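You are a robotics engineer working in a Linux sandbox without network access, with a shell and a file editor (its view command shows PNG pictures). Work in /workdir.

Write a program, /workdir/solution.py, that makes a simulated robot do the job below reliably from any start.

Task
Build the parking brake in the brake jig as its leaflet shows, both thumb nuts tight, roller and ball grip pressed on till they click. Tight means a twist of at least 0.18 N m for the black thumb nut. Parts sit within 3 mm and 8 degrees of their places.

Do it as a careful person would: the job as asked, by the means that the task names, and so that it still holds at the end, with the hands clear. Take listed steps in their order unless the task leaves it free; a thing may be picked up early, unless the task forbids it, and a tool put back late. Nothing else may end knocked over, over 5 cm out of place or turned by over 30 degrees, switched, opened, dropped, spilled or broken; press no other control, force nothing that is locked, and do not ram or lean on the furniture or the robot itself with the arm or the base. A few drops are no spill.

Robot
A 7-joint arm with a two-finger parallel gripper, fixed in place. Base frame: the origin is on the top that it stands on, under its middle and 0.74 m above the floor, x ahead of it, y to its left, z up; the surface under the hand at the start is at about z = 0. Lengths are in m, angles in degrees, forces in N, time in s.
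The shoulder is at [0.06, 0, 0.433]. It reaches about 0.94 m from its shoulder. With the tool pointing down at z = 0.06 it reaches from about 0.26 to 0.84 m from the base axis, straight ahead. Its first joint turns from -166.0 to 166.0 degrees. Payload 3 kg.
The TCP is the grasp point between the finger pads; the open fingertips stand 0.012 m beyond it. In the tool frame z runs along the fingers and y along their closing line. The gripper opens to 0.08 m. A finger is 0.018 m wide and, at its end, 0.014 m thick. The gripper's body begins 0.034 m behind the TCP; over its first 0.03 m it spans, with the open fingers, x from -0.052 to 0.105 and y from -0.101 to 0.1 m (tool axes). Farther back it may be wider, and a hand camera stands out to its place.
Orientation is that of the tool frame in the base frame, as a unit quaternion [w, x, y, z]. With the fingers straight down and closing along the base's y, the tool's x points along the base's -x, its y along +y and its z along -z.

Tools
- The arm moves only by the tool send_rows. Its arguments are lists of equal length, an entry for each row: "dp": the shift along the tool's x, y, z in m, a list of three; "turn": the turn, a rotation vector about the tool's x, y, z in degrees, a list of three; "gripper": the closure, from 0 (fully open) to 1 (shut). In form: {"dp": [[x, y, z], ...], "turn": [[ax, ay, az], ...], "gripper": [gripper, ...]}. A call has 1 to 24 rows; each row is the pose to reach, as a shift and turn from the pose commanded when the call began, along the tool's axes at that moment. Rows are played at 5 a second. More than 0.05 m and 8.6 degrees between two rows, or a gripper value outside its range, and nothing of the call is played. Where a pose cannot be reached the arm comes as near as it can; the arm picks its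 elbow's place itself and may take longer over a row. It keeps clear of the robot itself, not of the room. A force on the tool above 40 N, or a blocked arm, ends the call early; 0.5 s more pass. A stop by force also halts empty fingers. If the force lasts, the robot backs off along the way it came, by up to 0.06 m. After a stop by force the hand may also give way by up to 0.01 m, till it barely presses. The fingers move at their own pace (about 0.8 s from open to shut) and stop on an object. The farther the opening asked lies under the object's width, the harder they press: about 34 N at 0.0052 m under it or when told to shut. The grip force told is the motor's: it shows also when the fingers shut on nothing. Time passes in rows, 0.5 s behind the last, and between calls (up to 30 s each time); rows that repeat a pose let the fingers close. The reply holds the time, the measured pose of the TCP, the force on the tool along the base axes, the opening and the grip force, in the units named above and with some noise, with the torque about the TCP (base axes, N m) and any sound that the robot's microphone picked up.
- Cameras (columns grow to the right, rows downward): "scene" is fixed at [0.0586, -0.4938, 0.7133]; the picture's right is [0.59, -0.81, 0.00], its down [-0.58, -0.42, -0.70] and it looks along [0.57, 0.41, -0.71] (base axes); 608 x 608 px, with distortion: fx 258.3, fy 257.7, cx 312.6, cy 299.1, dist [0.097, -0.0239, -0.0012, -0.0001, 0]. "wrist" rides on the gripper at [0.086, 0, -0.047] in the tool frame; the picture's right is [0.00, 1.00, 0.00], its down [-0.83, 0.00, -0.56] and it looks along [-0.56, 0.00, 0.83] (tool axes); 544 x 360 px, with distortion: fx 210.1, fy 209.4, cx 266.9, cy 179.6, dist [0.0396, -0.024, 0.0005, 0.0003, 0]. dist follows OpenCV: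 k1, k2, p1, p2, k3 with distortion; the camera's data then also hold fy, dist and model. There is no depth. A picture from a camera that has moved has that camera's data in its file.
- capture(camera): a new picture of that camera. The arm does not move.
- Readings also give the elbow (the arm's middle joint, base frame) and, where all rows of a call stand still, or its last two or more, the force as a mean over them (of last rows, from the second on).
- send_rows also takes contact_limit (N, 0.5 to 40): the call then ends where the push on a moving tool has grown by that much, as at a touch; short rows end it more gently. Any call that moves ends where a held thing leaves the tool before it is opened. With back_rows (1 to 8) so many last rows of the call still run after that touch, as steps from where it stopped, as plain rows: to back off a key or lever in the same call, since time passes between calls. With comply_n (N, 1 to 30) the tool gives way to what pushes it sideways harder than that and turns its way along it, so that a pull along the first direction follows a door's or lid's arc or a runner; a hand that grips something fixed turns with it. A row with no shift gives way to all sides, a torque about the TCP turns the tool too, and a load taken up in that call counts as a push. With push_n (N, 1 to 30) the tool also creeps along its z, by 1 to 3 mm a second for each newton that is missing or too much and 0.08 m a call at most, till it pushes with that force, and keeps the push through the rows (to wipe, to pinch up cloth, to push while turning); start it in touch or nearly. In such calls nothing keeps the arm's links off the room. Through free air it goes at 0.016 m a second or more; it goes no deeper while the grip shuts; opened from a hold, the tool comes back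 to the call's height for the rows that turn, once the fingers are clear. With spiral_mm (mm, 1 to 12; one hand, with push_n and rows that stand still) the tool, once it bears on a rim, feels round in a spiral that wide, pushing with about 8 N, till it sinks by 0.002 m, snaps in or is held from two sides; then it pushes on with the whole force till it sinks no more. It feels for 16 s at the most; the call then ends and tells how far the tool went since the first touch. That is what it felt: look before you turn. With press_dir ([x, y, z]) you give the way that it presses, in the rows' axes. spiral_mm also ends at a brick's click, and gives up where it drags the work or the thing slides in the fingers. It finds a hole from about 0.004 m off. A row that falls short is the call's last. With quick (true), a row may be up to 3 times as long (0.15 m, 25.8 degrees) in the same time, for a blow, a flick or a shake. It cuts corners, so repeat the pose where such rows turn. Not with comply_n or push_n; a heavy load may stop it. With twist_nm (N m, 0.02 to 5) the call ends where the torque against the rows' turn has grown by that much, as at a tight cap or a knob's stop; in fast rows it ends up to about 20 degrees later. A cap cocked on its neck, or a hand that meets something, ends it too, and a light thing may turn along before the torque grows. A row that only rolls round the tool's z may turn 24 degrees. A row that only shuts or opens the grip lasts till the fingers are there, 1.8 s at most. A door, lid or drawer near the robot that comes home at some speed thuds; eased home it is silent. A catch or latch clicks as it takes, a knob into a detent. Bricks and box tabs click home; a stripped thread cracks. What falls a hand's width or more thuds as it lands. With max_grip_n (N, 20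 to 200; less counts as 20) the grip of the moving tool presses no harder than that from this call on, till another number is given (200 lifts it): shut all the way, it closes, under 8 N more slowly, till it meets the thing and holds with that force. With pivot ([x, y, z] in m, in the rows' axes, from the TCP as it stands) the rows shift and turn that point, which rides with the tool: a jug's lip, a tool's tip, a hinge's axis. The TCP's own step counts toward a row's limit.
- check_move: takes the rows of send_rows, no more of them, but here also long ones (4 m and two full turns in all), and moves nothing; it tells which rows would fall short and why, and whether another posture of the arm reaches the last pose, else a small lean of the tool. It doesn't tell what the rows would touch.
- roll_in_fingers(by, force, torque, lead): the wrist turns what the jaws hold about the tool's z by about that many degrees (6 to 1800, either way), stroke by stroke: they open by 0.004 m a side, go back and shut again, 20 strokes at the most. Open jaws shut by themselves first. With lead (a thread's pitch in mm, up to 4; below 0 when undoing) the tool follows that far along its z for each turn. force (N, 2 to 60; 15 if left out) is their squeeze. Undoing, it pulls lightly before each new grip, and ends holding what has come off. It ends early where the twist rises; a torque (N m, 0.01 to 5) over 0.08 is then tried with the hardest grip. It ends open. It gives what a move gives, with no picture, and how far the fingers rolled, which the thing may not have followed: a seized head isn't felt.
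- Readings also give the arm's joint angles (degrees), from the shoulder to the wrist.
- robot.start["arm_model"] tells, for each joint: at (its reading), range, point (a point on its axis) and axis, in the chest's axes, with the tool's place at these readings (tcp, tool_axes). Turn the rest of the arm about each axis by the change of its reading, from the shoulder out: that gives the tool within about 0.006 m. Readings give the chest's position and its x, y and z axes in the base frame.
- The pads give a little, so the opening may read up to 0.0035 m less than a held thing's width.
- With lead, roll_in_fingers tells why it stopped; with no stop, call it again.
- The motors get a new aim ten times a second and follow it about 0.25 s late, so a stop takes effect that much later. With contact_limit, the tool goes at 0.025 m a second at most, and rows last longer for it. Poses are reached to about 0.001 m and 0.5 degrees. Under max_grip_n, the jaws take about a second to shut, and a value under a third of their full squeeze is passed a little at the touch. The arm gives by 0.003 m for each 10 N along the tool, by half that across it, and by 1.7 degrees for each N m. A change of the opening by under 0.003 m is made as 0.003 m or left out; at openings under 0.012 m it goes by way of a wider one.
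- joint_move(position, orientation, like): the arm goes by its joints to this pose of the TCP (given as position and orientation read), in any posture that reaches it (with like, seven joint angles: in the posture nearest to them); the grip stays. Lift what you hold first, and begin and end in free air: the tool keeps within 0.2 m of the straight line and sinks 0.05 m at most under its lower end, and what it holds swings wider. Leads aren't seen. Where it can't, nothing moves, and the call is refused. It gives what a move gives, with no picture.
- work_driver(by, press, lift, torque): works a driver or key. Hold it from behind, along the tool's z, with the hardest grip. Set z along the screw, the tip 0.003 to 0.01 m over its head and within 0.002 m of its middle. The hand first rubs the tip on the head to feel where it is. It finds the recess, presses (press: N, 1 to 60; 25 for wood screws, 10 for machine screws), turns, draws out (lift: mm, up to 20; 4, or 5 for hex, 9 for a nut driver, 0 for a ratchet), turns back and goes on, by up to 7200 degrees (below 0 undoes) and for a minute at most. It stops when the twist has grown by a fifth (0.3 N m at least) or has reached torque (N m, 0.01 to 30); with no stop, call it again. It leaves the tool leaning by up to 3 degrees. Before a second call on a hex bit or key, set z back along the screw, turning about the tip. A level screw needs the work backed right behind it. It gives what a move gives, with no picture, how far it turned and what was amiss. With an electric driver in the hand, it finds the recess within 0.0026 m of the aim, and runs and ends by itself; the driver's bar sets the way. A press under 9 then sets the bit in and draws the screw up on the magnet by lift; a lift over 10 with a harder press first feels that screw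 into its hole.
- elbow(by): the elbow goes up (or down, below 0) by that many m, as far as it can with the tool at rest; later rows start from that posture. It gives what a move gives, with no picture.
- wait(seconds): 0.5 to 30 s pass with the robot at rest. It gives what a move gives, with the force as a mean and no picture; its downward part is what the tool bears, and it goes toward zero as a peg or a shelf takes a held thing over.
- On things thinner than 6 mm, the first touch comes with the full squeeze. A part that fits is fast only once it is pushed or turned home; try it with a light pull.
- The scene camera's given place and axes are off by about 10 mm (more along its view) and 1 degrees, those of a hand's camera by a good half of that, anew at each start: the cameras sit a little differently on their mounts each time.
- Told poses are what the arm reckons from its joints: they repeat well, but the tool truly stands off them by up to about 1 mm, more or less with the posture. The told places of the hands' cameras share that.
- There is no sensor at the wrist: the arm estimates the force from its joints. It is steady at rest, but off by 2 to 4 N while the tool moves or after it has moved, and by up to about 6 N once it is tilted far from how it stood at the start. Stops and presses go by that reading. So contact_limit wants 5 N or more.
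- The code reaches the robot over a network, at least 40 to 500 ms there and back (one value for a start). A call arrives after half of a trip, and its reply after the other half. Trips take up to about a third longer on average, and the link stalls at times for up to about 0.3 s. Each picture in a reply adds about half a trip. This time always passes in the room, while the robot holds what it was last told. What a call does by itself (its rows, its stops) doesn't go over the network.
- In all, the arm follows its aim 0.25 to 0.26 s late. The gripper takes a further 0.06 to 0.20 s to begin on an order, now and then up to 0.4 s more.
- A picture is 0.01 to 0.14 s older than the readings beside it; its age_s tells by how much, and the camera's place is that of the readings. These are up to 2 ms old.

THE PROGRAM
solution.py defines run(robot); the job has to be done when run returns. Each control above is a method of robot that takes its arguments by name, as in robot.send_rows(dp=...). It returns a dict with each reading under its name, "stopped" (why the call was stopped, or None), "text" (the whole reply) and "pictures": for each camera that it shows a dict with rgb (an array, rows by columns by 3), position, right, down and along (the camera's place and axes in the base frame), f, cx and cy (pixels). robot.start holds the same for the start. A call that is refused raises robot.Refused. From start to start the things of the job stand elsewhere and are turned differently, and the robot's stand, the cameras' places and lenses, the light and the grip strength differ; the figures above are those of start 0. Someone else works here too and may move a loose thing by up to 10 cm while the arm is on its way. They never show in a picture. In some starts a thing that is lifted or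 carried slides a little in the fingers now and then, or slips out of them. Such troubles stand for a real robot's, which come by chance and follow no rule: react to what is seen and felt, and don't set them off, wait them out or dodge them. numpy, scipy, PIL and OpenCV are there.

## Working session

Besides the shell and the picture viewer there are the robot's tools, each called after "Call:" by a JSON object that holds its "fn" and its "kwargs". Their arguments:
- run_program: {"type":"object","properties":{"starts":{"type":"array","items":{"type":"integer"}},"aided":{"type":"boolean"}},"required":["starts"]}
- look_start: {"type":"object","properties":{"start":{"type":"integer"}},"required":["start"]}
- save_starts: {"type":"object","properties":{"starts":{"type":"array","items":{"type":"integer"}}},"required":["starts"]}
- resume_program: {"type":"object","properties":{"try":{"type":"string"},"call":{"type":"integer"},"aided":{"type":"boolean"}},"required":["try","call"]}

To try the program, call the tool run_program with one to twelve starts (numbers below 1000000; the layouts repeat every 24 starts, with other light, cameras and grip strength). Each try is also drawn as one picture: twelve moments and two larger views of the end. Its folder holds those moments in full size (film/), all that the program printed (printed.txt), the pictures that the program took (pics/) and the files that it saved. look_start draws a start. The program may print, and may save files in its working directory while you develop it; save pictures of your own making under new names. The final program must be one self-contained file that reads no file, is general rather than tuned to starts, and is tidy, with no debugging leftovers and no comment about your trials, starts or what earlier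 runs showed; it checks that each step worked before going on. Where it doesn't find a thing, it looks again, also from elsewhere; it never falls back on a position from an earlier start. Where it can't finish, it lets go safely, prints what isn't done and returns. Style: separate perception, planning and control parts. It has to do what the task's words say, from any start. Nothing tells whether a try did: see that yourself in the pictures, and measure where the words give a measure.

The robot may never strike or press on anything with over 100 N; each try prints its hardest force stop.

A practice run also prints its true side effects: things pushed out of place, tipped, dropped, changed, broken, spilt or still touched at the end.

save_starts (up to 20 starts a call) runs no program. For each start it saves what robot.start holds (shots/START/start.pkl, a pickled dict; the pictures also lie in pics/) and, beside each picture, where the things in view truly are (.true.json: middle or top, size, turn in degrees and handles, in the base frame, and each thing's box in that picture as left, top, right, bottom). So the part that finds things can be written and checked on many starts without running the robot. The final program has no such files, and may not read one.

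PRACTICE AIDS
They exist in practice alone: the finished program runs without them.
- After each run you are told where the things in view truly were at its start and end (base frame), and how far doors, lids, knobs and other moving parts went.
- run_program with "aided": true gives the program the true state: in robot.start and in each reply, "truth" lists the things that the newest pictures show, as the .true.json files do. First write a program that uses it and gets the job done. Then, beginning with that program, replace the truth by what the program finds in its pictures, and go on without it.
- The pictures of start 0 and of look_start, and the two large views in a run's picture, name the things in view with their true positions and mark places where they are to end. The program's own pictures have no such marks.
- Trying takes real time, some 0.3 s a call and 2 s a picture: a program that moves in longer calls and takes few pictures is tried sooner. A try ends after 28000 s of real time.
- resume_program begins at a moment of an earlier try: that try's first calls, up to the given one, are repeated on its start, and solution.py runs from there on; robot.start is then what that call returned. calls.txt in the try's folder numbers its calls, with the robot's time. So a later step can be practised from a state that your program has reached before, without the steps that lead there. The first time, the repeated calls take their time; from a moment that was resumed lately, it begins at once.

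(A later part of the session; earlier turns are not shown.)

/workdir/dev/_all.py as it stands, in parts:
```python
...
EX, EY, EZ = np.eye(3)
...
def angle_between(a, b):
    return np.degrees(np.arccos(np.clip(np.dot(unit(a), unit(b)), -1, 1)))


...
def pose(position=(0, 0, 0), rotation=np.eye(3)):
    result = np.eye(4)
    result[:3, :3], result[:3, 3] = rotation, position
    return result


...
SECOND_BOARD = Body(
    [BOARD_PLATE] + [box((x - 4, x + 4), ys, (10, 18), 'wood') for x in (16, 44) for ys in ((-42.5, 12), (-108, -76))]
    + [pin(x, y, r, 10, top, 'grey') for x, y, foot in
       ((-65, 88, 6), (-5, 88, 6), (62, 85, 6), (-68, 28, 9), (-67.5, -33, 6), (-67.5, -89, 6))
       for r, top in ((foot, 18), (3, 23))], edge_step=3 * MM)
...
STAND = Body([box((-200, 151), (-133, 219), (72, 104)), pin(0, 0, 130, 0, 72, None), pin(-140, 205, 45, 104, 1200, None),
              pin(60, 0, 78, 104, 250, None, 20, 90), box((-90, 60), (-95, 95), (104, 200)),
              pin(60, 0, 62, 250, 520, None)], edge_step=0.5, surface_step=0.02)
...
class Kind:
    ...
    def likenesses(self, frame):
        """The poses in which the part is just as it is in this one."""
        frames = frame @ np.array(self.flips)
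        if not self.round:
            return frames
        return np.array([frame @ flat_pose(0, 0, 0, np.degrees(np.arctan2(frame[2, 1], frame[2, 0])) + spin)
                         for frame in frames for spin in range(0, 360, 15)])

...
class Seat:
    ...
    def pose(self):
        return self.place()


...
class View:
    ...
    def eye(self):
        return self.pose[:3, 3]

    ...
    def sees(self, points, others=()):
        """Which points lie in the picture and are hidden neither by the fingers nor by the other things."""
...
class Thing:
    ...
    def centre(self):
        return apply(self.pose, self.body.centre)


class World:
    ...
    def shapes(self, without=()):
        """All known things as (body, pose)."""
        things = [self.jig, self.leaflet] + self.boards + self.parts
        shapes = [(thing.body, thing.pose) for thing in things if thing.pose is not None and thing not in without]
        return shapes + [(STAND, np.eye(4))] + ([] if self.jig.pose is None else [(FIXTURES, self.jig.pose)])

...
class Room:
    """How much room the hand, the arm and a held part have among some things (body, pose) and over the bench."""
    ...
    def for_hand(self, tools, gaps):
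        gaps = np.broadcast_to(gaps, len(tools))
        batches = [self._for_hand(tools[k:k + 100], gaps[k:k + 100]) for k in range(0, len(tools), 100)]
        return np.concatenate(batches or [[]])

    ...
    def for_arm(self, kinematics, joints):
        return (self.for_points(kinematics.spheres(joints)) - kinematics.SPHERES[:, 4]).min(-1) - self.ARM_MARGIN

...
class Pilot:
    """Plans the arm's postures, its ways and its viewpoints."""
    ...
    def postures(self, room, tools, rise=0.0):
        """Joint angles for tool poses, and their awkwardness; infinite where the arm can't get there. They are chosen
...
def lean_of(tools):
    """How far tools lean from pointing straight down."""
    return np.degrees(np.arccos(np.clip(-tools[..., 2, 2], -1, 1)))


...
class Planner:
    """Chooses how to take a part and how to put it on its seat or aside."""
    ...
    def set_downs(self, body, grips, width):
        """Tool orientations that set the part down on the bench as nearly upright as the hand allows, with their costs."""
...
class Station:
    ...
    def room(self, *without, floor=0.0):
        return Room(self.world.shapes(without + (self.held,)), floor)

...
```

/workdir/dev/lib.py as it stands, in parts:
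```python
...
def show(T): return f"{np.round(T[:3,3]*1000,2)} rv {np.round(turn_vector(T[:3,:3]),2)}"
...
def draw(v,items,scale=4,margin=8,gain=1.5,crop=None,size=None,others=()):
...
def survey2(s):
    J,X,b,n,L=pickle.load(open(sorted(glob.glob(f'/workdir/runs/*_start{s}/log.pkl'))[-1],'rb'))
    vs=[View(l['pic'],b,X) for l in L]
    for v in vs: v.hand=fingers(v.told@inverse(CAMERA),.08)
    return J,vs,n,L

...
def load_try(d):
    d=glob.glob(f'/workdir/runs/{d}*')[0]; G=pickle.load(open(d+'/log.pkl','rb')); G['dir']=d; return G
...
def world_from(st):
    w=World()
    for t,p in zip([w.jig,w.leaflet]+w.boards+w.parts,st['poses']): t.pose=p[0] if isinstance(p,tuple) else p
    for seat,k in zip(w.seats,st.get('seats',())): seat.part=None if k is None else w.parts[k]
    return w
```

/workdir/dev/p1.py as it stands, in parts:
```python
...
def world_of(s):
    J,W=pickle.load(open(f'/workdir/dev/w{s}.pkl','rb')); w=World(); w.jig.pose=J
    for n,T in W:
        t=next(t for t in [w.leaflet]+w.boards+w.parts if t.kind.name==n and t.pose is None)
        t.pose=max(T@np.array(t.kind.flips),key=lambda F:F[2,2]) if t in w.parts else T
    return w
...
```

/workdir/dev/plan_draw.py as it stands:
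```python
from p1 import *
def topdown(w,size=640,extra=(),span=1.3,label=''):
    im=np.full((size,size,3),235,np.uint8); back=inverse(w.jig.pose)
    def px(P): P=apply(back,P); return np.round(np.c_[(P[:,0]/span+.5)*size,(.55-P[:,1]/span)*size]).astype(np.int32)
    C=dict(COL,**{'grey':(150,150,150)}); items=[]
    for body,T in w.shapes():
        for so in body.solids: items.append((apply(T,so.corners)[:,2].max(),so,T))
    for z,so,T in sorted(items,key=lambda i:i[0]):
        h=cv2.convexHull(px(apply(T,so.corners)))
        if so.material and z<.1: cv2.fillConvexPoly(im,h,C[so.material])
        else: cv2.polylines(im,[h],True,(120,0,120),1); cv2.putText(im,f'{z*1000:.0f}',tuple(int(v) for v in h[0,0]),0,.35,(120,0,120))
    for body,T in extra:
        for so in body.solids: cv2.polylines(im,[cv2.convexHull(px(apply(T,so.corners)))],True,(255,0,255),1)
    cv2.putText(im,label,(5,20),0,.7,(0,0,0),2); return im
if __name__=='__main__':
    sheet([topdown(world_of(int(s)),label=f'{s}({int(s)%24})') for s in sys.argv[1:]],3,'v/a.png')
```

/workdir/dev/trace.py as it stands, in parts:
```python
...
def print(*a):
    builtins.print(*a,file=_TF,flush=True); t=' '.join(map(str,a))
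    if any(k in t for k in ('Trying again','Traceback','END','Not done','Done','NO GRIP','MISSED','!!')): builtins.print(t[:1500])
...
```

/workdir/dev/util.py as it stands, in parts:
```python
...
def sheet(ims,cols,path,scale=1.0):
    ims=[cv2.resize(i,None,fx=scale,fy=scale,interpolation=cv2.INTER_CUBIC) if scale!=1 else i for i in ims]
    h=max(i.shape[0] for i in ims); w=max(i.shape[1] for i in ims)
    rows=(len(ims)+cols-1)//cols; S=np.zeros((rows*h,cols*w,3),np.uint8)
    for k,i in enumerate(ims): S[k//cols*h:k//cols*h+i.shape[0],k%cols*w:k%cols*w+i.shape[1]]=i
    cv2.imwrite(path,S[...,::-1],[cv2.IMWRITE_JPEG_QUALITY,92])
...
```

View /workdir/dev/v/a.png

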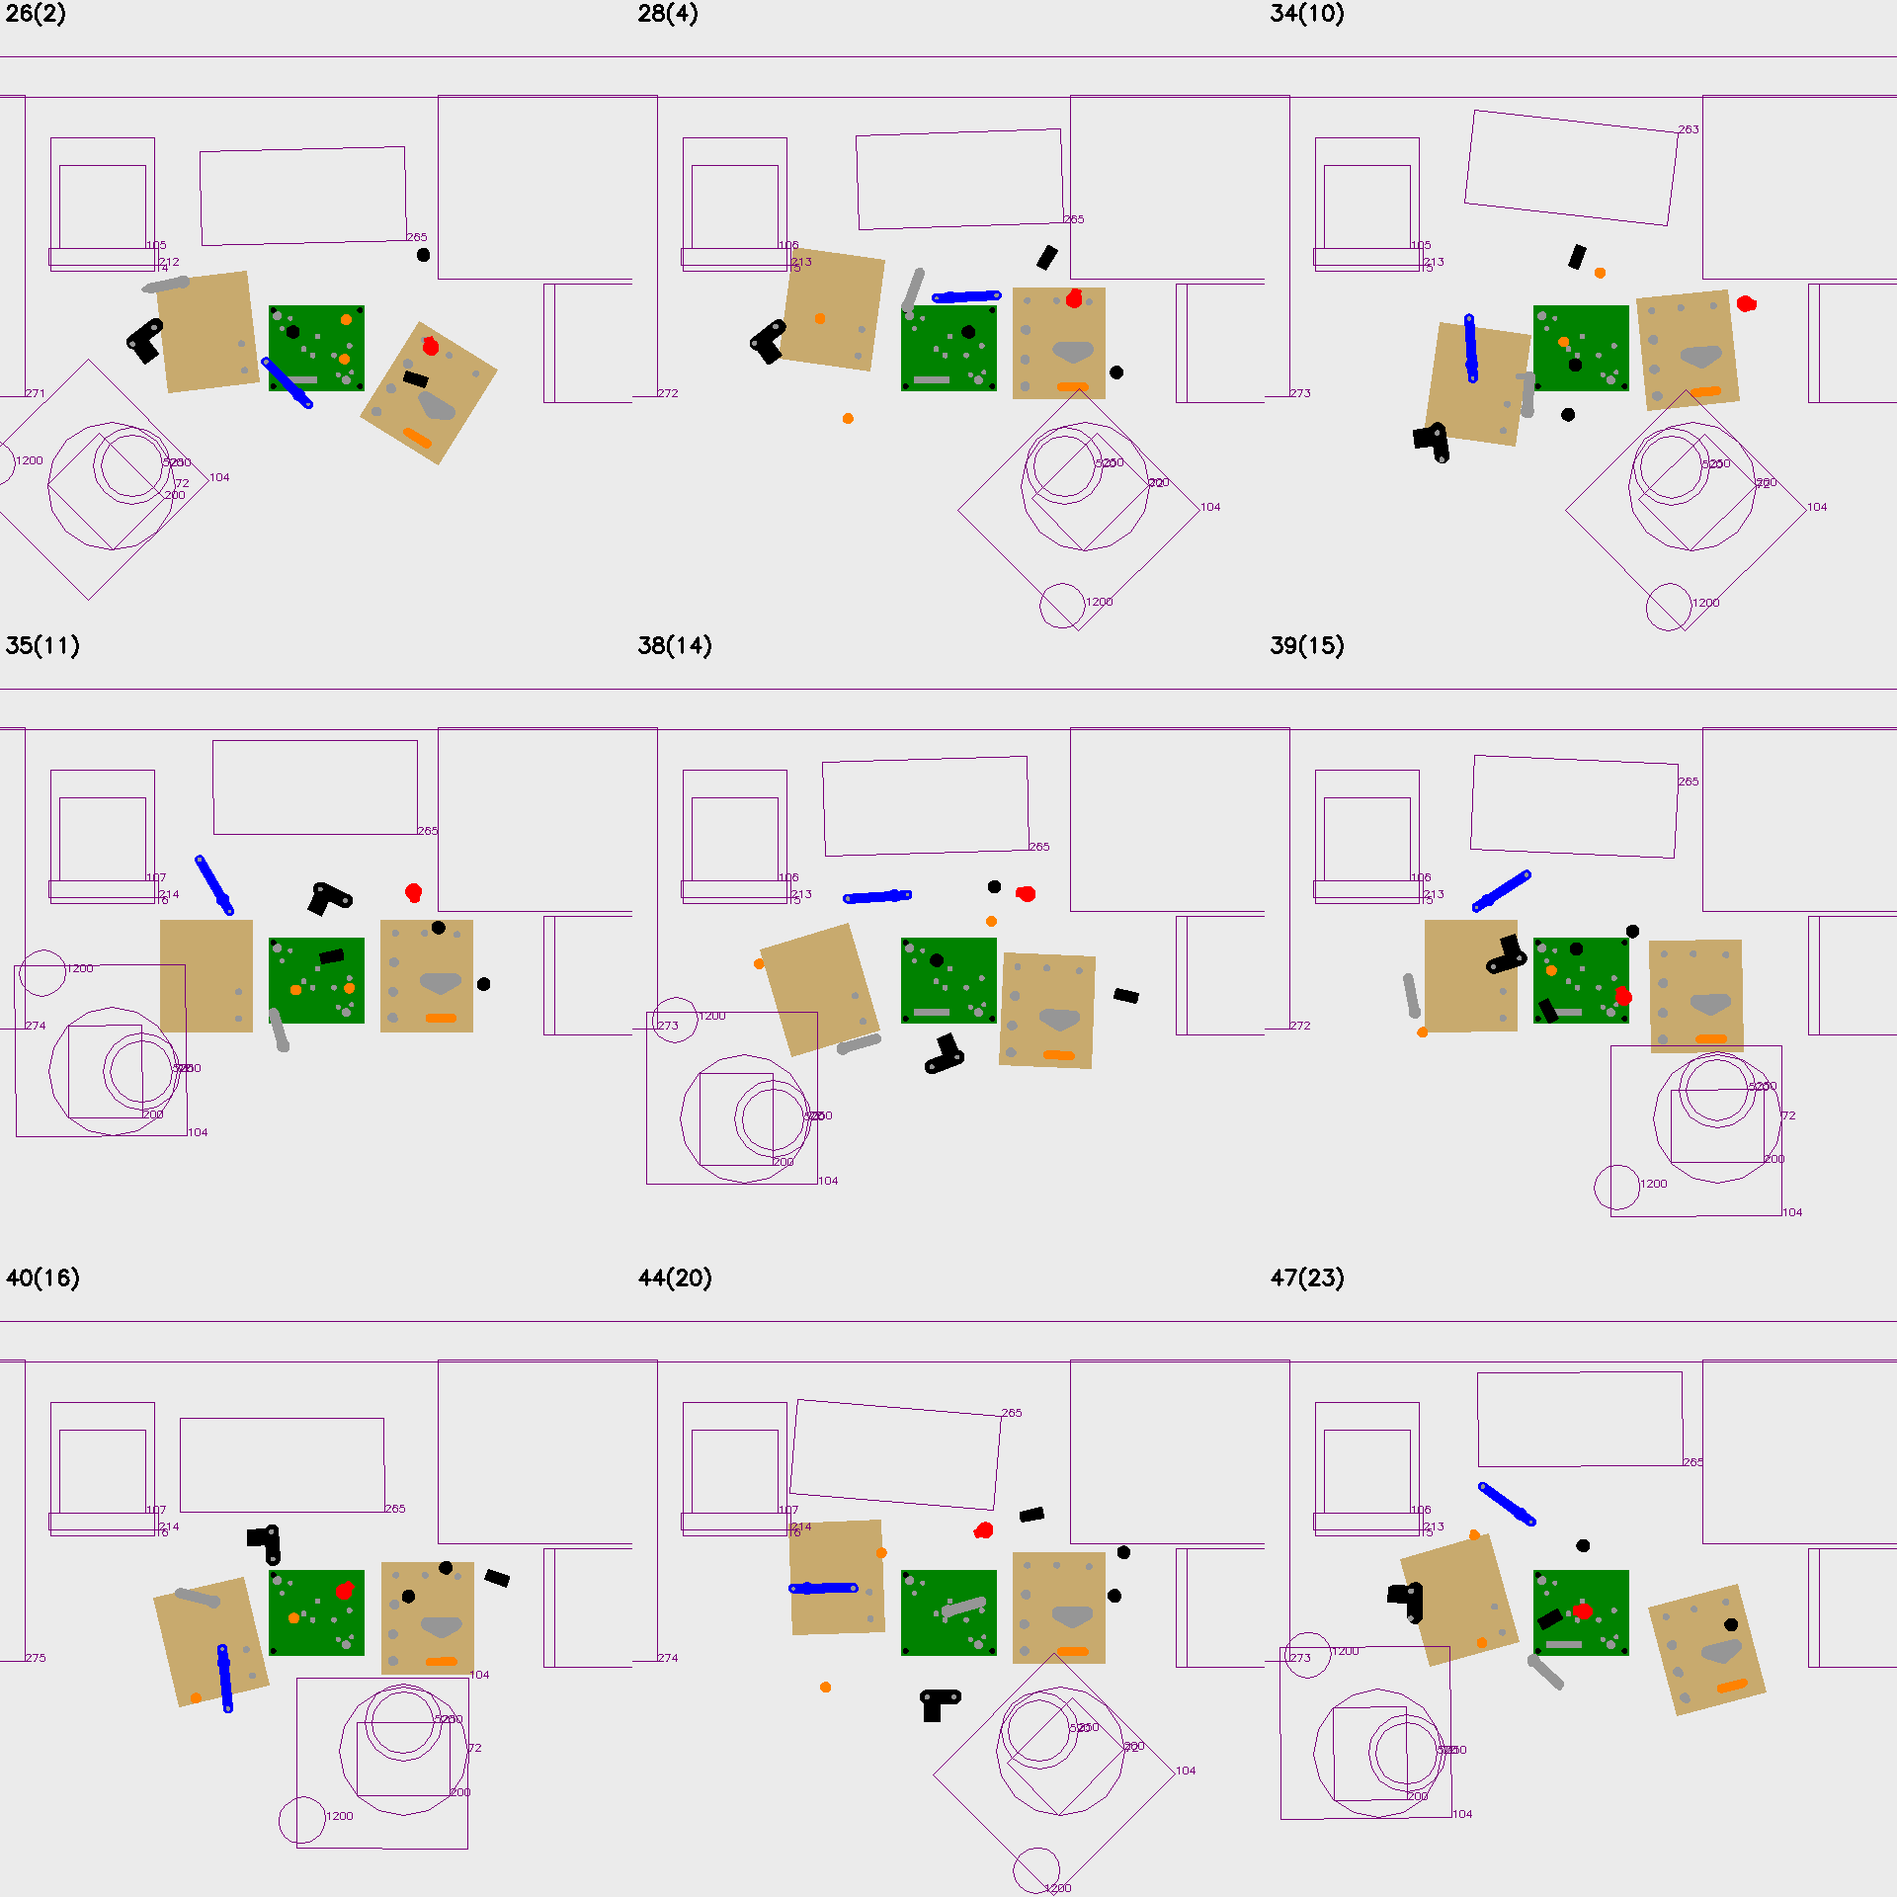

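```bash
cd /workdir/dev && cat > p4.py <<'EOF'
"""stage counts"""
from p1 import *
def setup(s):
    w=world_of(s); st=pickle.load(open(f'/workdir/shots/{s%24}/start.pkl','rb')); pilot=Pilot(st); return w,pilot,np.array(st['joint angles'])
PL=None
for arg in sys.argv[1:]:
    s,name=arg.split(':'); s=int(s); w,pilot,q=setup(s); PL=PL or Planner(pilot); PL.pilot=pilot; K=pilot.kinematics
    for p in [p for p in w.parts if p.name.startswith(name) and p.pose is not None]:
        g=PL.grips[p.name]; room=Room(w.shapes()); tools=p.kind.likenesses(p.pose)[:,None]@g.frames
        wanted=(lean_of(tools)<75)&(np.abs(tools[...,2,1])<.6)&(tools[...,2,3]>.008); idx=np.nonzero(wanted)[1]; tools=tools[wanted]; gaps=np.minimum(g.widths[idx]+.005,.08)
        h=room.for_hand(tools,gaps); f=h>.0007; print(s,p.name,p.centre*1000,len(tools),'hand free',f.sum(),'best',h.max()*1000)
        if f.any():
            empty=Room([(STAND,pose((5,5,5)))],-1)
            j,c=pilot.postures(empty,tools[f],.055); j2,c2=pilot.postures(room,tools[f],.055); print('   ik',(c<np.inf).sum(),'arm',(c2<np.inf).sum())
            for k in np.argsort(c)[:6]: print('     lean',lean_of(tools[f][k]).round(),'w',g.widths[idx[f][k]].round(3),'skew',g.skew[idx[f][k]],j[k].round(),c[k].round(1),c2[k].round(1),'arm room',room.for_arm(K,j[k])*1000,'hand',h[f][k]*1000)
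EOF
OMP_NUM_THREADS=1 python3 p4.py 39:link 39:cover 28:cover 38:bush 26:thumb
```

```text
39 link [164.   12.7  22. ] 26580 hand free 0 best -5.199897204922239
39 cover [234.04  14.3   20.97] 7166 hand free 0 best -1.9962405838759942
28 cover [ 212.25 -176.82   20.97] 7258 hand free 0 best 0.6499691204374128
38 bush [508. 407.   7.] 2832 hand free 1225 best 2.4663017332553876
   ik 1225 arm 1223
     lean 20.0 w 0.012 skew False [40. 60.  3. 86. -1. 54.  5.] 0.0 0.0 arm room 52.44147989845454 hand 2.4663017332553876
     lean 20.0 w 0.012 skew False [40. 60.  3. 86. -1. 53.  5.] 0.0 0.0 arm room 52.71202655155787 hand 2.4663017332553876
     lean 20.0 w 0.012 skew False [40. 60.  3. 86. -1. 53.  5.] 0.0 0.0 arm room 52.98257320466054 hand 1.5024935007095335
     lean 20.0 w 0.012 skew False [40. 60.  3. 86. -1. 54.  5.] 0.0 0.0 arm room 51.62000350142875 hand 2.4663017332553876
     lean 20.0 w 0.012 skew False [40. 60.  3. 86. -1. 54.  5.] 0.0 0.0 arm room 51.890550154531525 hand 2.213568530976772
     lean 20.0 w 0.012 skew False [40. 60.  3. 86. -1. 54.  5.] 0.0 0.0 arm room 52.16109680763453 hand 1.3109825752675546
38 bush [ 31. 319.   7.] 2832 hand free 0 best 0.19644449454426127
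26 thumb nut [488.16 -37.89  21.09] 2592 hand free 321 best 2.4988128870725643
   ik 321 arm 321
     lean 0.0 w 0.026 skew False [ -5.  40.   0. 141.   1.  -1.  64.] 0.0 0.0 arm room 84.66783299758754 hand 0.882215545500815
     lean 0.0 w 0.026 skew False [ -5.  40.   0. 141.   1.  -1.  64.] 0.0 0.0 arm room 88.42294309371196 hand 2.4988128870725643
     lean 0.0 w 0.026 skew False [ -5.  39.   0. 141.   1.  -1.  64.] 0.0 0.0 arm room 98.64856809665496 hand 2.4988128870725643
     lean 0.0 w 0.026 skew False [ -5.  39.   0. 141.   1.  -1.  64.] 0.0 0.0 arm room 98.64698491879558 hand 2.4988128870725643
     lean 0.0 w 0.026 skew False [ -5.  39.   0. 142.   1.  -1.  64.] 0.0 0.0 arm room 98.64619332986597 hand 2.4988128870725643
     lean 0.0 w 0.026 skew False [ -5.  39.   0. 142.   1.  -0.  64.] 0.0 0.0 arm room 98.64540174093639 hand 2.4988128870725643
26 thumb nut [ 790.  -114.     7.8] 2592 hand free 2 best 1.7088547338843363
   ik 2 arm 2
     lean 50.0 w 0.026 skew False [ -30.   79.   19.   86.  -22.  -28. -196.] 1.0 1.0 arm room 3.102111649077324 hand 0.8131512850523018
     lean 50.0 w 0.026 skew False [ -30.   79.   19.   87.  -22.  -28. -196.] 1.0 1.0 arm room 3.8744071753613607 hand 1.7088547338843363
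```

Call:
{"fn": "look_start", "kwargs": {"start": 15}}

```text
time: 0.0
position: [0.4747, 0.2969, 0.2769]
orientation: [0.0, 0.001, 1.0, 0.0]
force: [0.0, 0.0, 0.0]
moment: [0.0, 0.0, 0.0]
finger_gap: 0.0801
gripper_force: 0.0
joint angles: [35.2, 7.1, 0.5, 135.0, -0.1, 37.9, 35.8]
elbow: [0.159, 0.0701, 0.7362]
chest position: [0.0001, -0.0001, 0.4329]
chest axes: [[1.0, -0.0004, 0.0], [0.0004, 1.0, 0.0], [0.0, 0.0, 1.0]]
pictures: runs/020_start15/pics/000_scene.png, runs/020_start15/pics/000_wrist.png
```

```bash
cd /workdir/dev && cat > t37.py <<'EOF'
from p1 import *
s=int(sys.argv[1]); name=sys.argv[2]
J,vs,n,L=survey2(s); w=world_of(s); p=next(p for p in w.parts if p.name==name)
vs=sorted([v for v in vs if v.sees(p.centre[None])[0]],key=lambda v:np.linalg.norm(v.eye-p.centre)*(1+angle_between(p.centre-v.eye,v.pose[:3,2])/60))[:6]
sheet([draw(v,[(STAND,np.eye(4)),(p.body,p.pose),(SECOND_BOARD,w.boards[1].pose)],scale=1.6,crop=(0,0,544,360)) for v in vs],2,'v/a.png')
EOF
OMP_NUM_THREADS=1 python3 t37.py 63 link
```

```text
(no output)
```

View /workdir/dev/v/a.png

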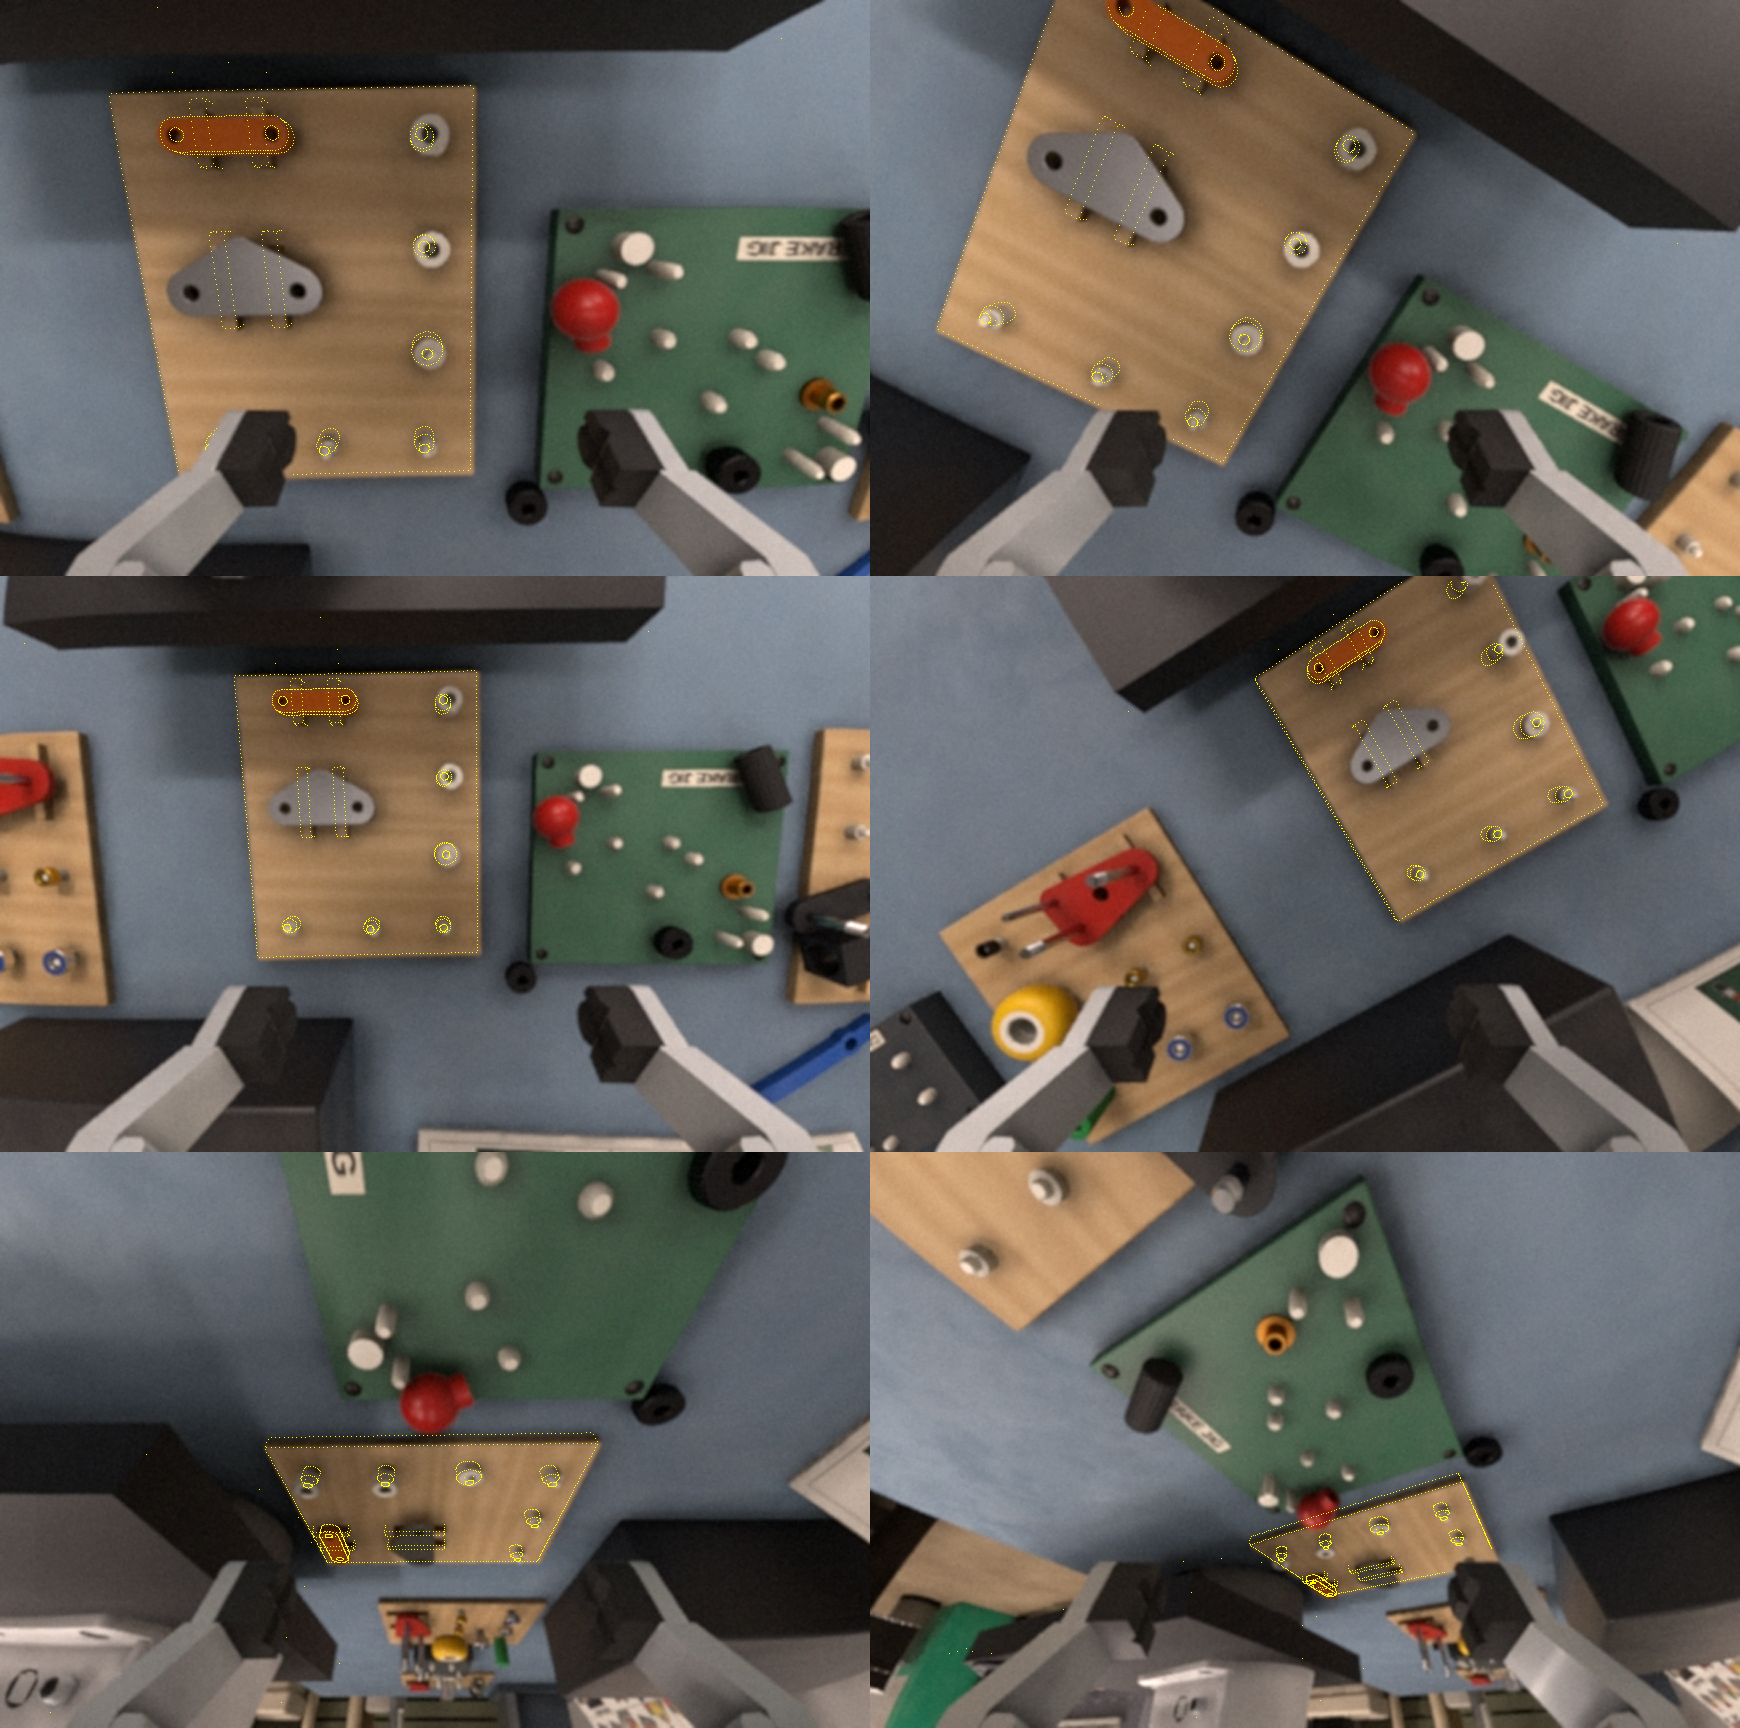

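View /workdir/runs/020_start15/pics/000_scene.png

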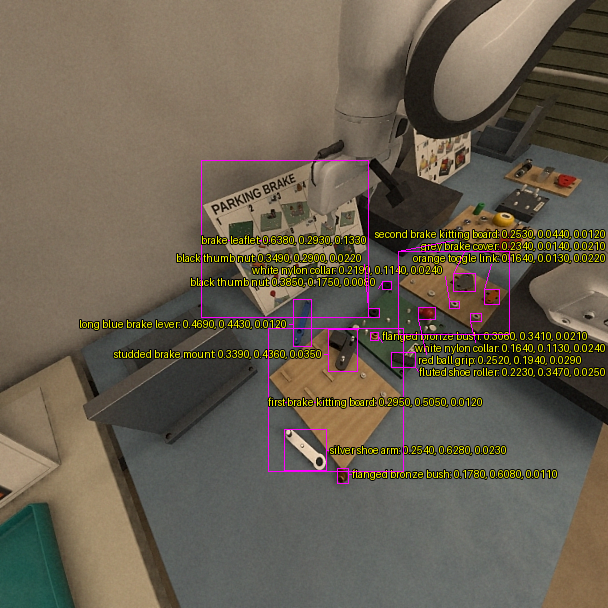

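```bash
cd /workdir && grep -n -E "ball|grip lean|touch" runs/018_start12/trace.txt | cut -c1-200 | head -40; cd dev; cat > t38.py <<'EOF'
from plan_draw import *
G=load_try('018_start12'); ns=sorted(G['states']); print(ns)
pilot=Pilot(pickle.load(open('/workdir/shots/12/start.pkl','rb'))); PL=Planner(pilot); ims=[]
for n in ns[-6::2]:
    w=world_from(G['states'][n]); p=next(p for p in w.parts if p.name=='ball grip')
    v=next(m for m in G['views'] if m['n']>n+14); w=world_from(v['state']); p=next(p for p in w.parts if p.name=='ball grip')
    g=PL.grips[p.name]; room=Room(w.shapes()); tools=p.kind.likenesses(p.pose)[:,None]@g.frames
    wanted=(lean_of(tools)<62)&(np.abs(tools[...,2,1])<.45)&(tools[...,2,3]>.008); idx=np.nonzero(wanted)[1]; tools=tools[wanted]
    sd=PL.set_downs(p.body,g.frames,.0314)[0][idx]; h=room.for_hand(tools,.04); j,c=pilot.postures(room,tools,.055)
    print(n,show(p.pose),'tilt',angle_between(p.pose[:3,2],EZ),'good',(sd<6).sum(),'free',((sd<6)&(h>.0007)).sum(),'ik',((sd<6)&(c<np.inf)).sum(), 'best h',h[sd<6].max())
    ims.append(topdown(w))
sheet(ims,3,'v/a.png')
EOF
OMP_NUM_THREADS=1 python3 t38.py
```

```text
3:    grip lean 30 ways 1 w 22.0 cost 12.7 q[ -69.   65.   52.  154. -153.   46.   94.]
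10:    grip lean 0 ways 1 w 22.0 cost 0.2 q[ 11.  30.   0. 138.  -1.  12.  21.]
20:    #746 send_rows {'contact_limit': 7} p[480.7 219.6  69. ] F[ 0.2  0.2 -1.2] M[-0.08 -0.22  0.2 ] gap21.3 turn: [150.0, -270.0] / stopped in row 4: touch's line, as far along as the tool got
24:    #749 send_rows {'contact_limit': 12} p[481.1 219.8  68.9] F[ 0.6 -0.6  0.1] M[ 0.01 -0.05  0.19] gap21.3 turn: [150.0, -270.0] / stopped in row 6: touch's line, as far along as the tool got
30:    #754 send_rows {'contact_limit': 18} p[480.6 219.9  67.5] F[0.  0.7 0.4] M[0.11 0.02 0.25] gap21.3 turn: [150.0, -270.0] / heard: snap / stopped in row 10: touch's line, as far along as the too
36:    #759 send_rows {'contact_limit': 25} p[481.1 220.1  67.3] F[ 0.4 -0.7  2.5] M[ 0.15 -0.04  0.19] gap21.5 turn: [150.0, -270.0] / stopped in row 12: touch's line, as far along as the tool got
53:#773 t1498 cpu26 take ball grip ball grip
54:    saw ball grip score 0.73/0.72 [161. 192.  15.] err[ 0.75  0.2  -0.68] tilt 82/82
55:    grip lean 19 ways 1 w 31.4 cost 17.6 q[ 59.  60. -13.  81. -11.  33. -47.]
60:    #801 send_rows {'contact_limit': 7} p[482.7 116.4  25.7] F[ 0.3 -0.4  1.1] M[0.13 0.06 0.2 ] gap29.4 turn: [190.0, -250.0] / stopped in row 10: touch's line, as far along as the tool got
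61:#803 t1553 cpu28 take ball grip ball grip
62:    saw ball grip score 0.80/0.79 [  68. -163.   16.] err[0.38 0.41 0.23] tilt 101/101
63:    grip lean 9 ways 1 w 31.4 cost 18.0 q[ 14.  36.   3. 136.  -0.  -0. -10.]
68:#832 t1610 cpu32 take ball grip ball grip
69:    saw ball grip score 0.79/0.78 [  61. -170.   15.] err[ 1.63  0.67 -0.76] tilt 80/82
70:    grip lean 10 ways 1 w 31.4 cost 17.4 q[   4.   28.   14.  148.    2.   11. -136.]
75:    #858 send_rows {'contact_limit': 7} p[479.2 115.9  18.8] F[ 1.  -1.8 -0.5] M[0.18 0.29 0.14] gap30.2 turn: [310.0, -110.0] / stopped in row 10: touch's line, as far along as the tool got
76:#860 t1660 cpu34 take ball grip ball grip
77:    saw ball grip score 0.78/0.78 [  59. -168.   15.] err[ 0.71  0.58 -0.83] tilt 81/82
78:    grip lean 9 ways 1 w 31.4 cost 17.4 q[   5.   28.   14.  149.    3.   10. -135.]
83:    #886 send_rows {'contact_limit': 7} p[478.9 115.5  18.9] F[ 2.  -1.4  0.3] M[0.16 0.06 0.31] gap30.2 turn: [310.0, -110.0] / stopped in row 10: touch's line, as far along as the tool got
84:#888 t1713 cpu38 take ball grip ball grip
85:    saw ball grip score 0.78/0.78 [  59. -169.   15.] err[ 0.62 -0.02 -0.7 ] tilt 80/82
86:    grip lean 10 ways 1 w 31.4 cost 17.4 q[   5.   28.   14.  148.    4.   10. -136.]
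91:    #914 send_rows {'contact_limit': 7} p[479.4 115.6  18.8] F[ 0.4 -1.8 -1.9] M[0.14 0.04 0.15] gap30.2 turn: [310.0, -110.0] / stopped in row 11: touch's line, as far along as the tool got
[678, 704, 714, 773, 795, 803, 824, 832, 853, 860, 881, 888, 909]
832 [497.11 105.99  11.1 ] rv [-86.82 -19.99  78.73] tilt 80.3762671877796 good 195 free 0 ik 183 best h -0.0002369343066774294
860 [494.91 107.61  11.19] rv [-93.77  -1.77  94.26] tilt 80.59191195946126 good 195 free 0 ik 182 best h -0.0010170055636703965
888 [494.9  107.07  11.17] rv [ 46.91 -81.67 -96.74] tilt 80.2618725799557 good 195 free 0 ik 177 best h -0.0005562993337608884
```

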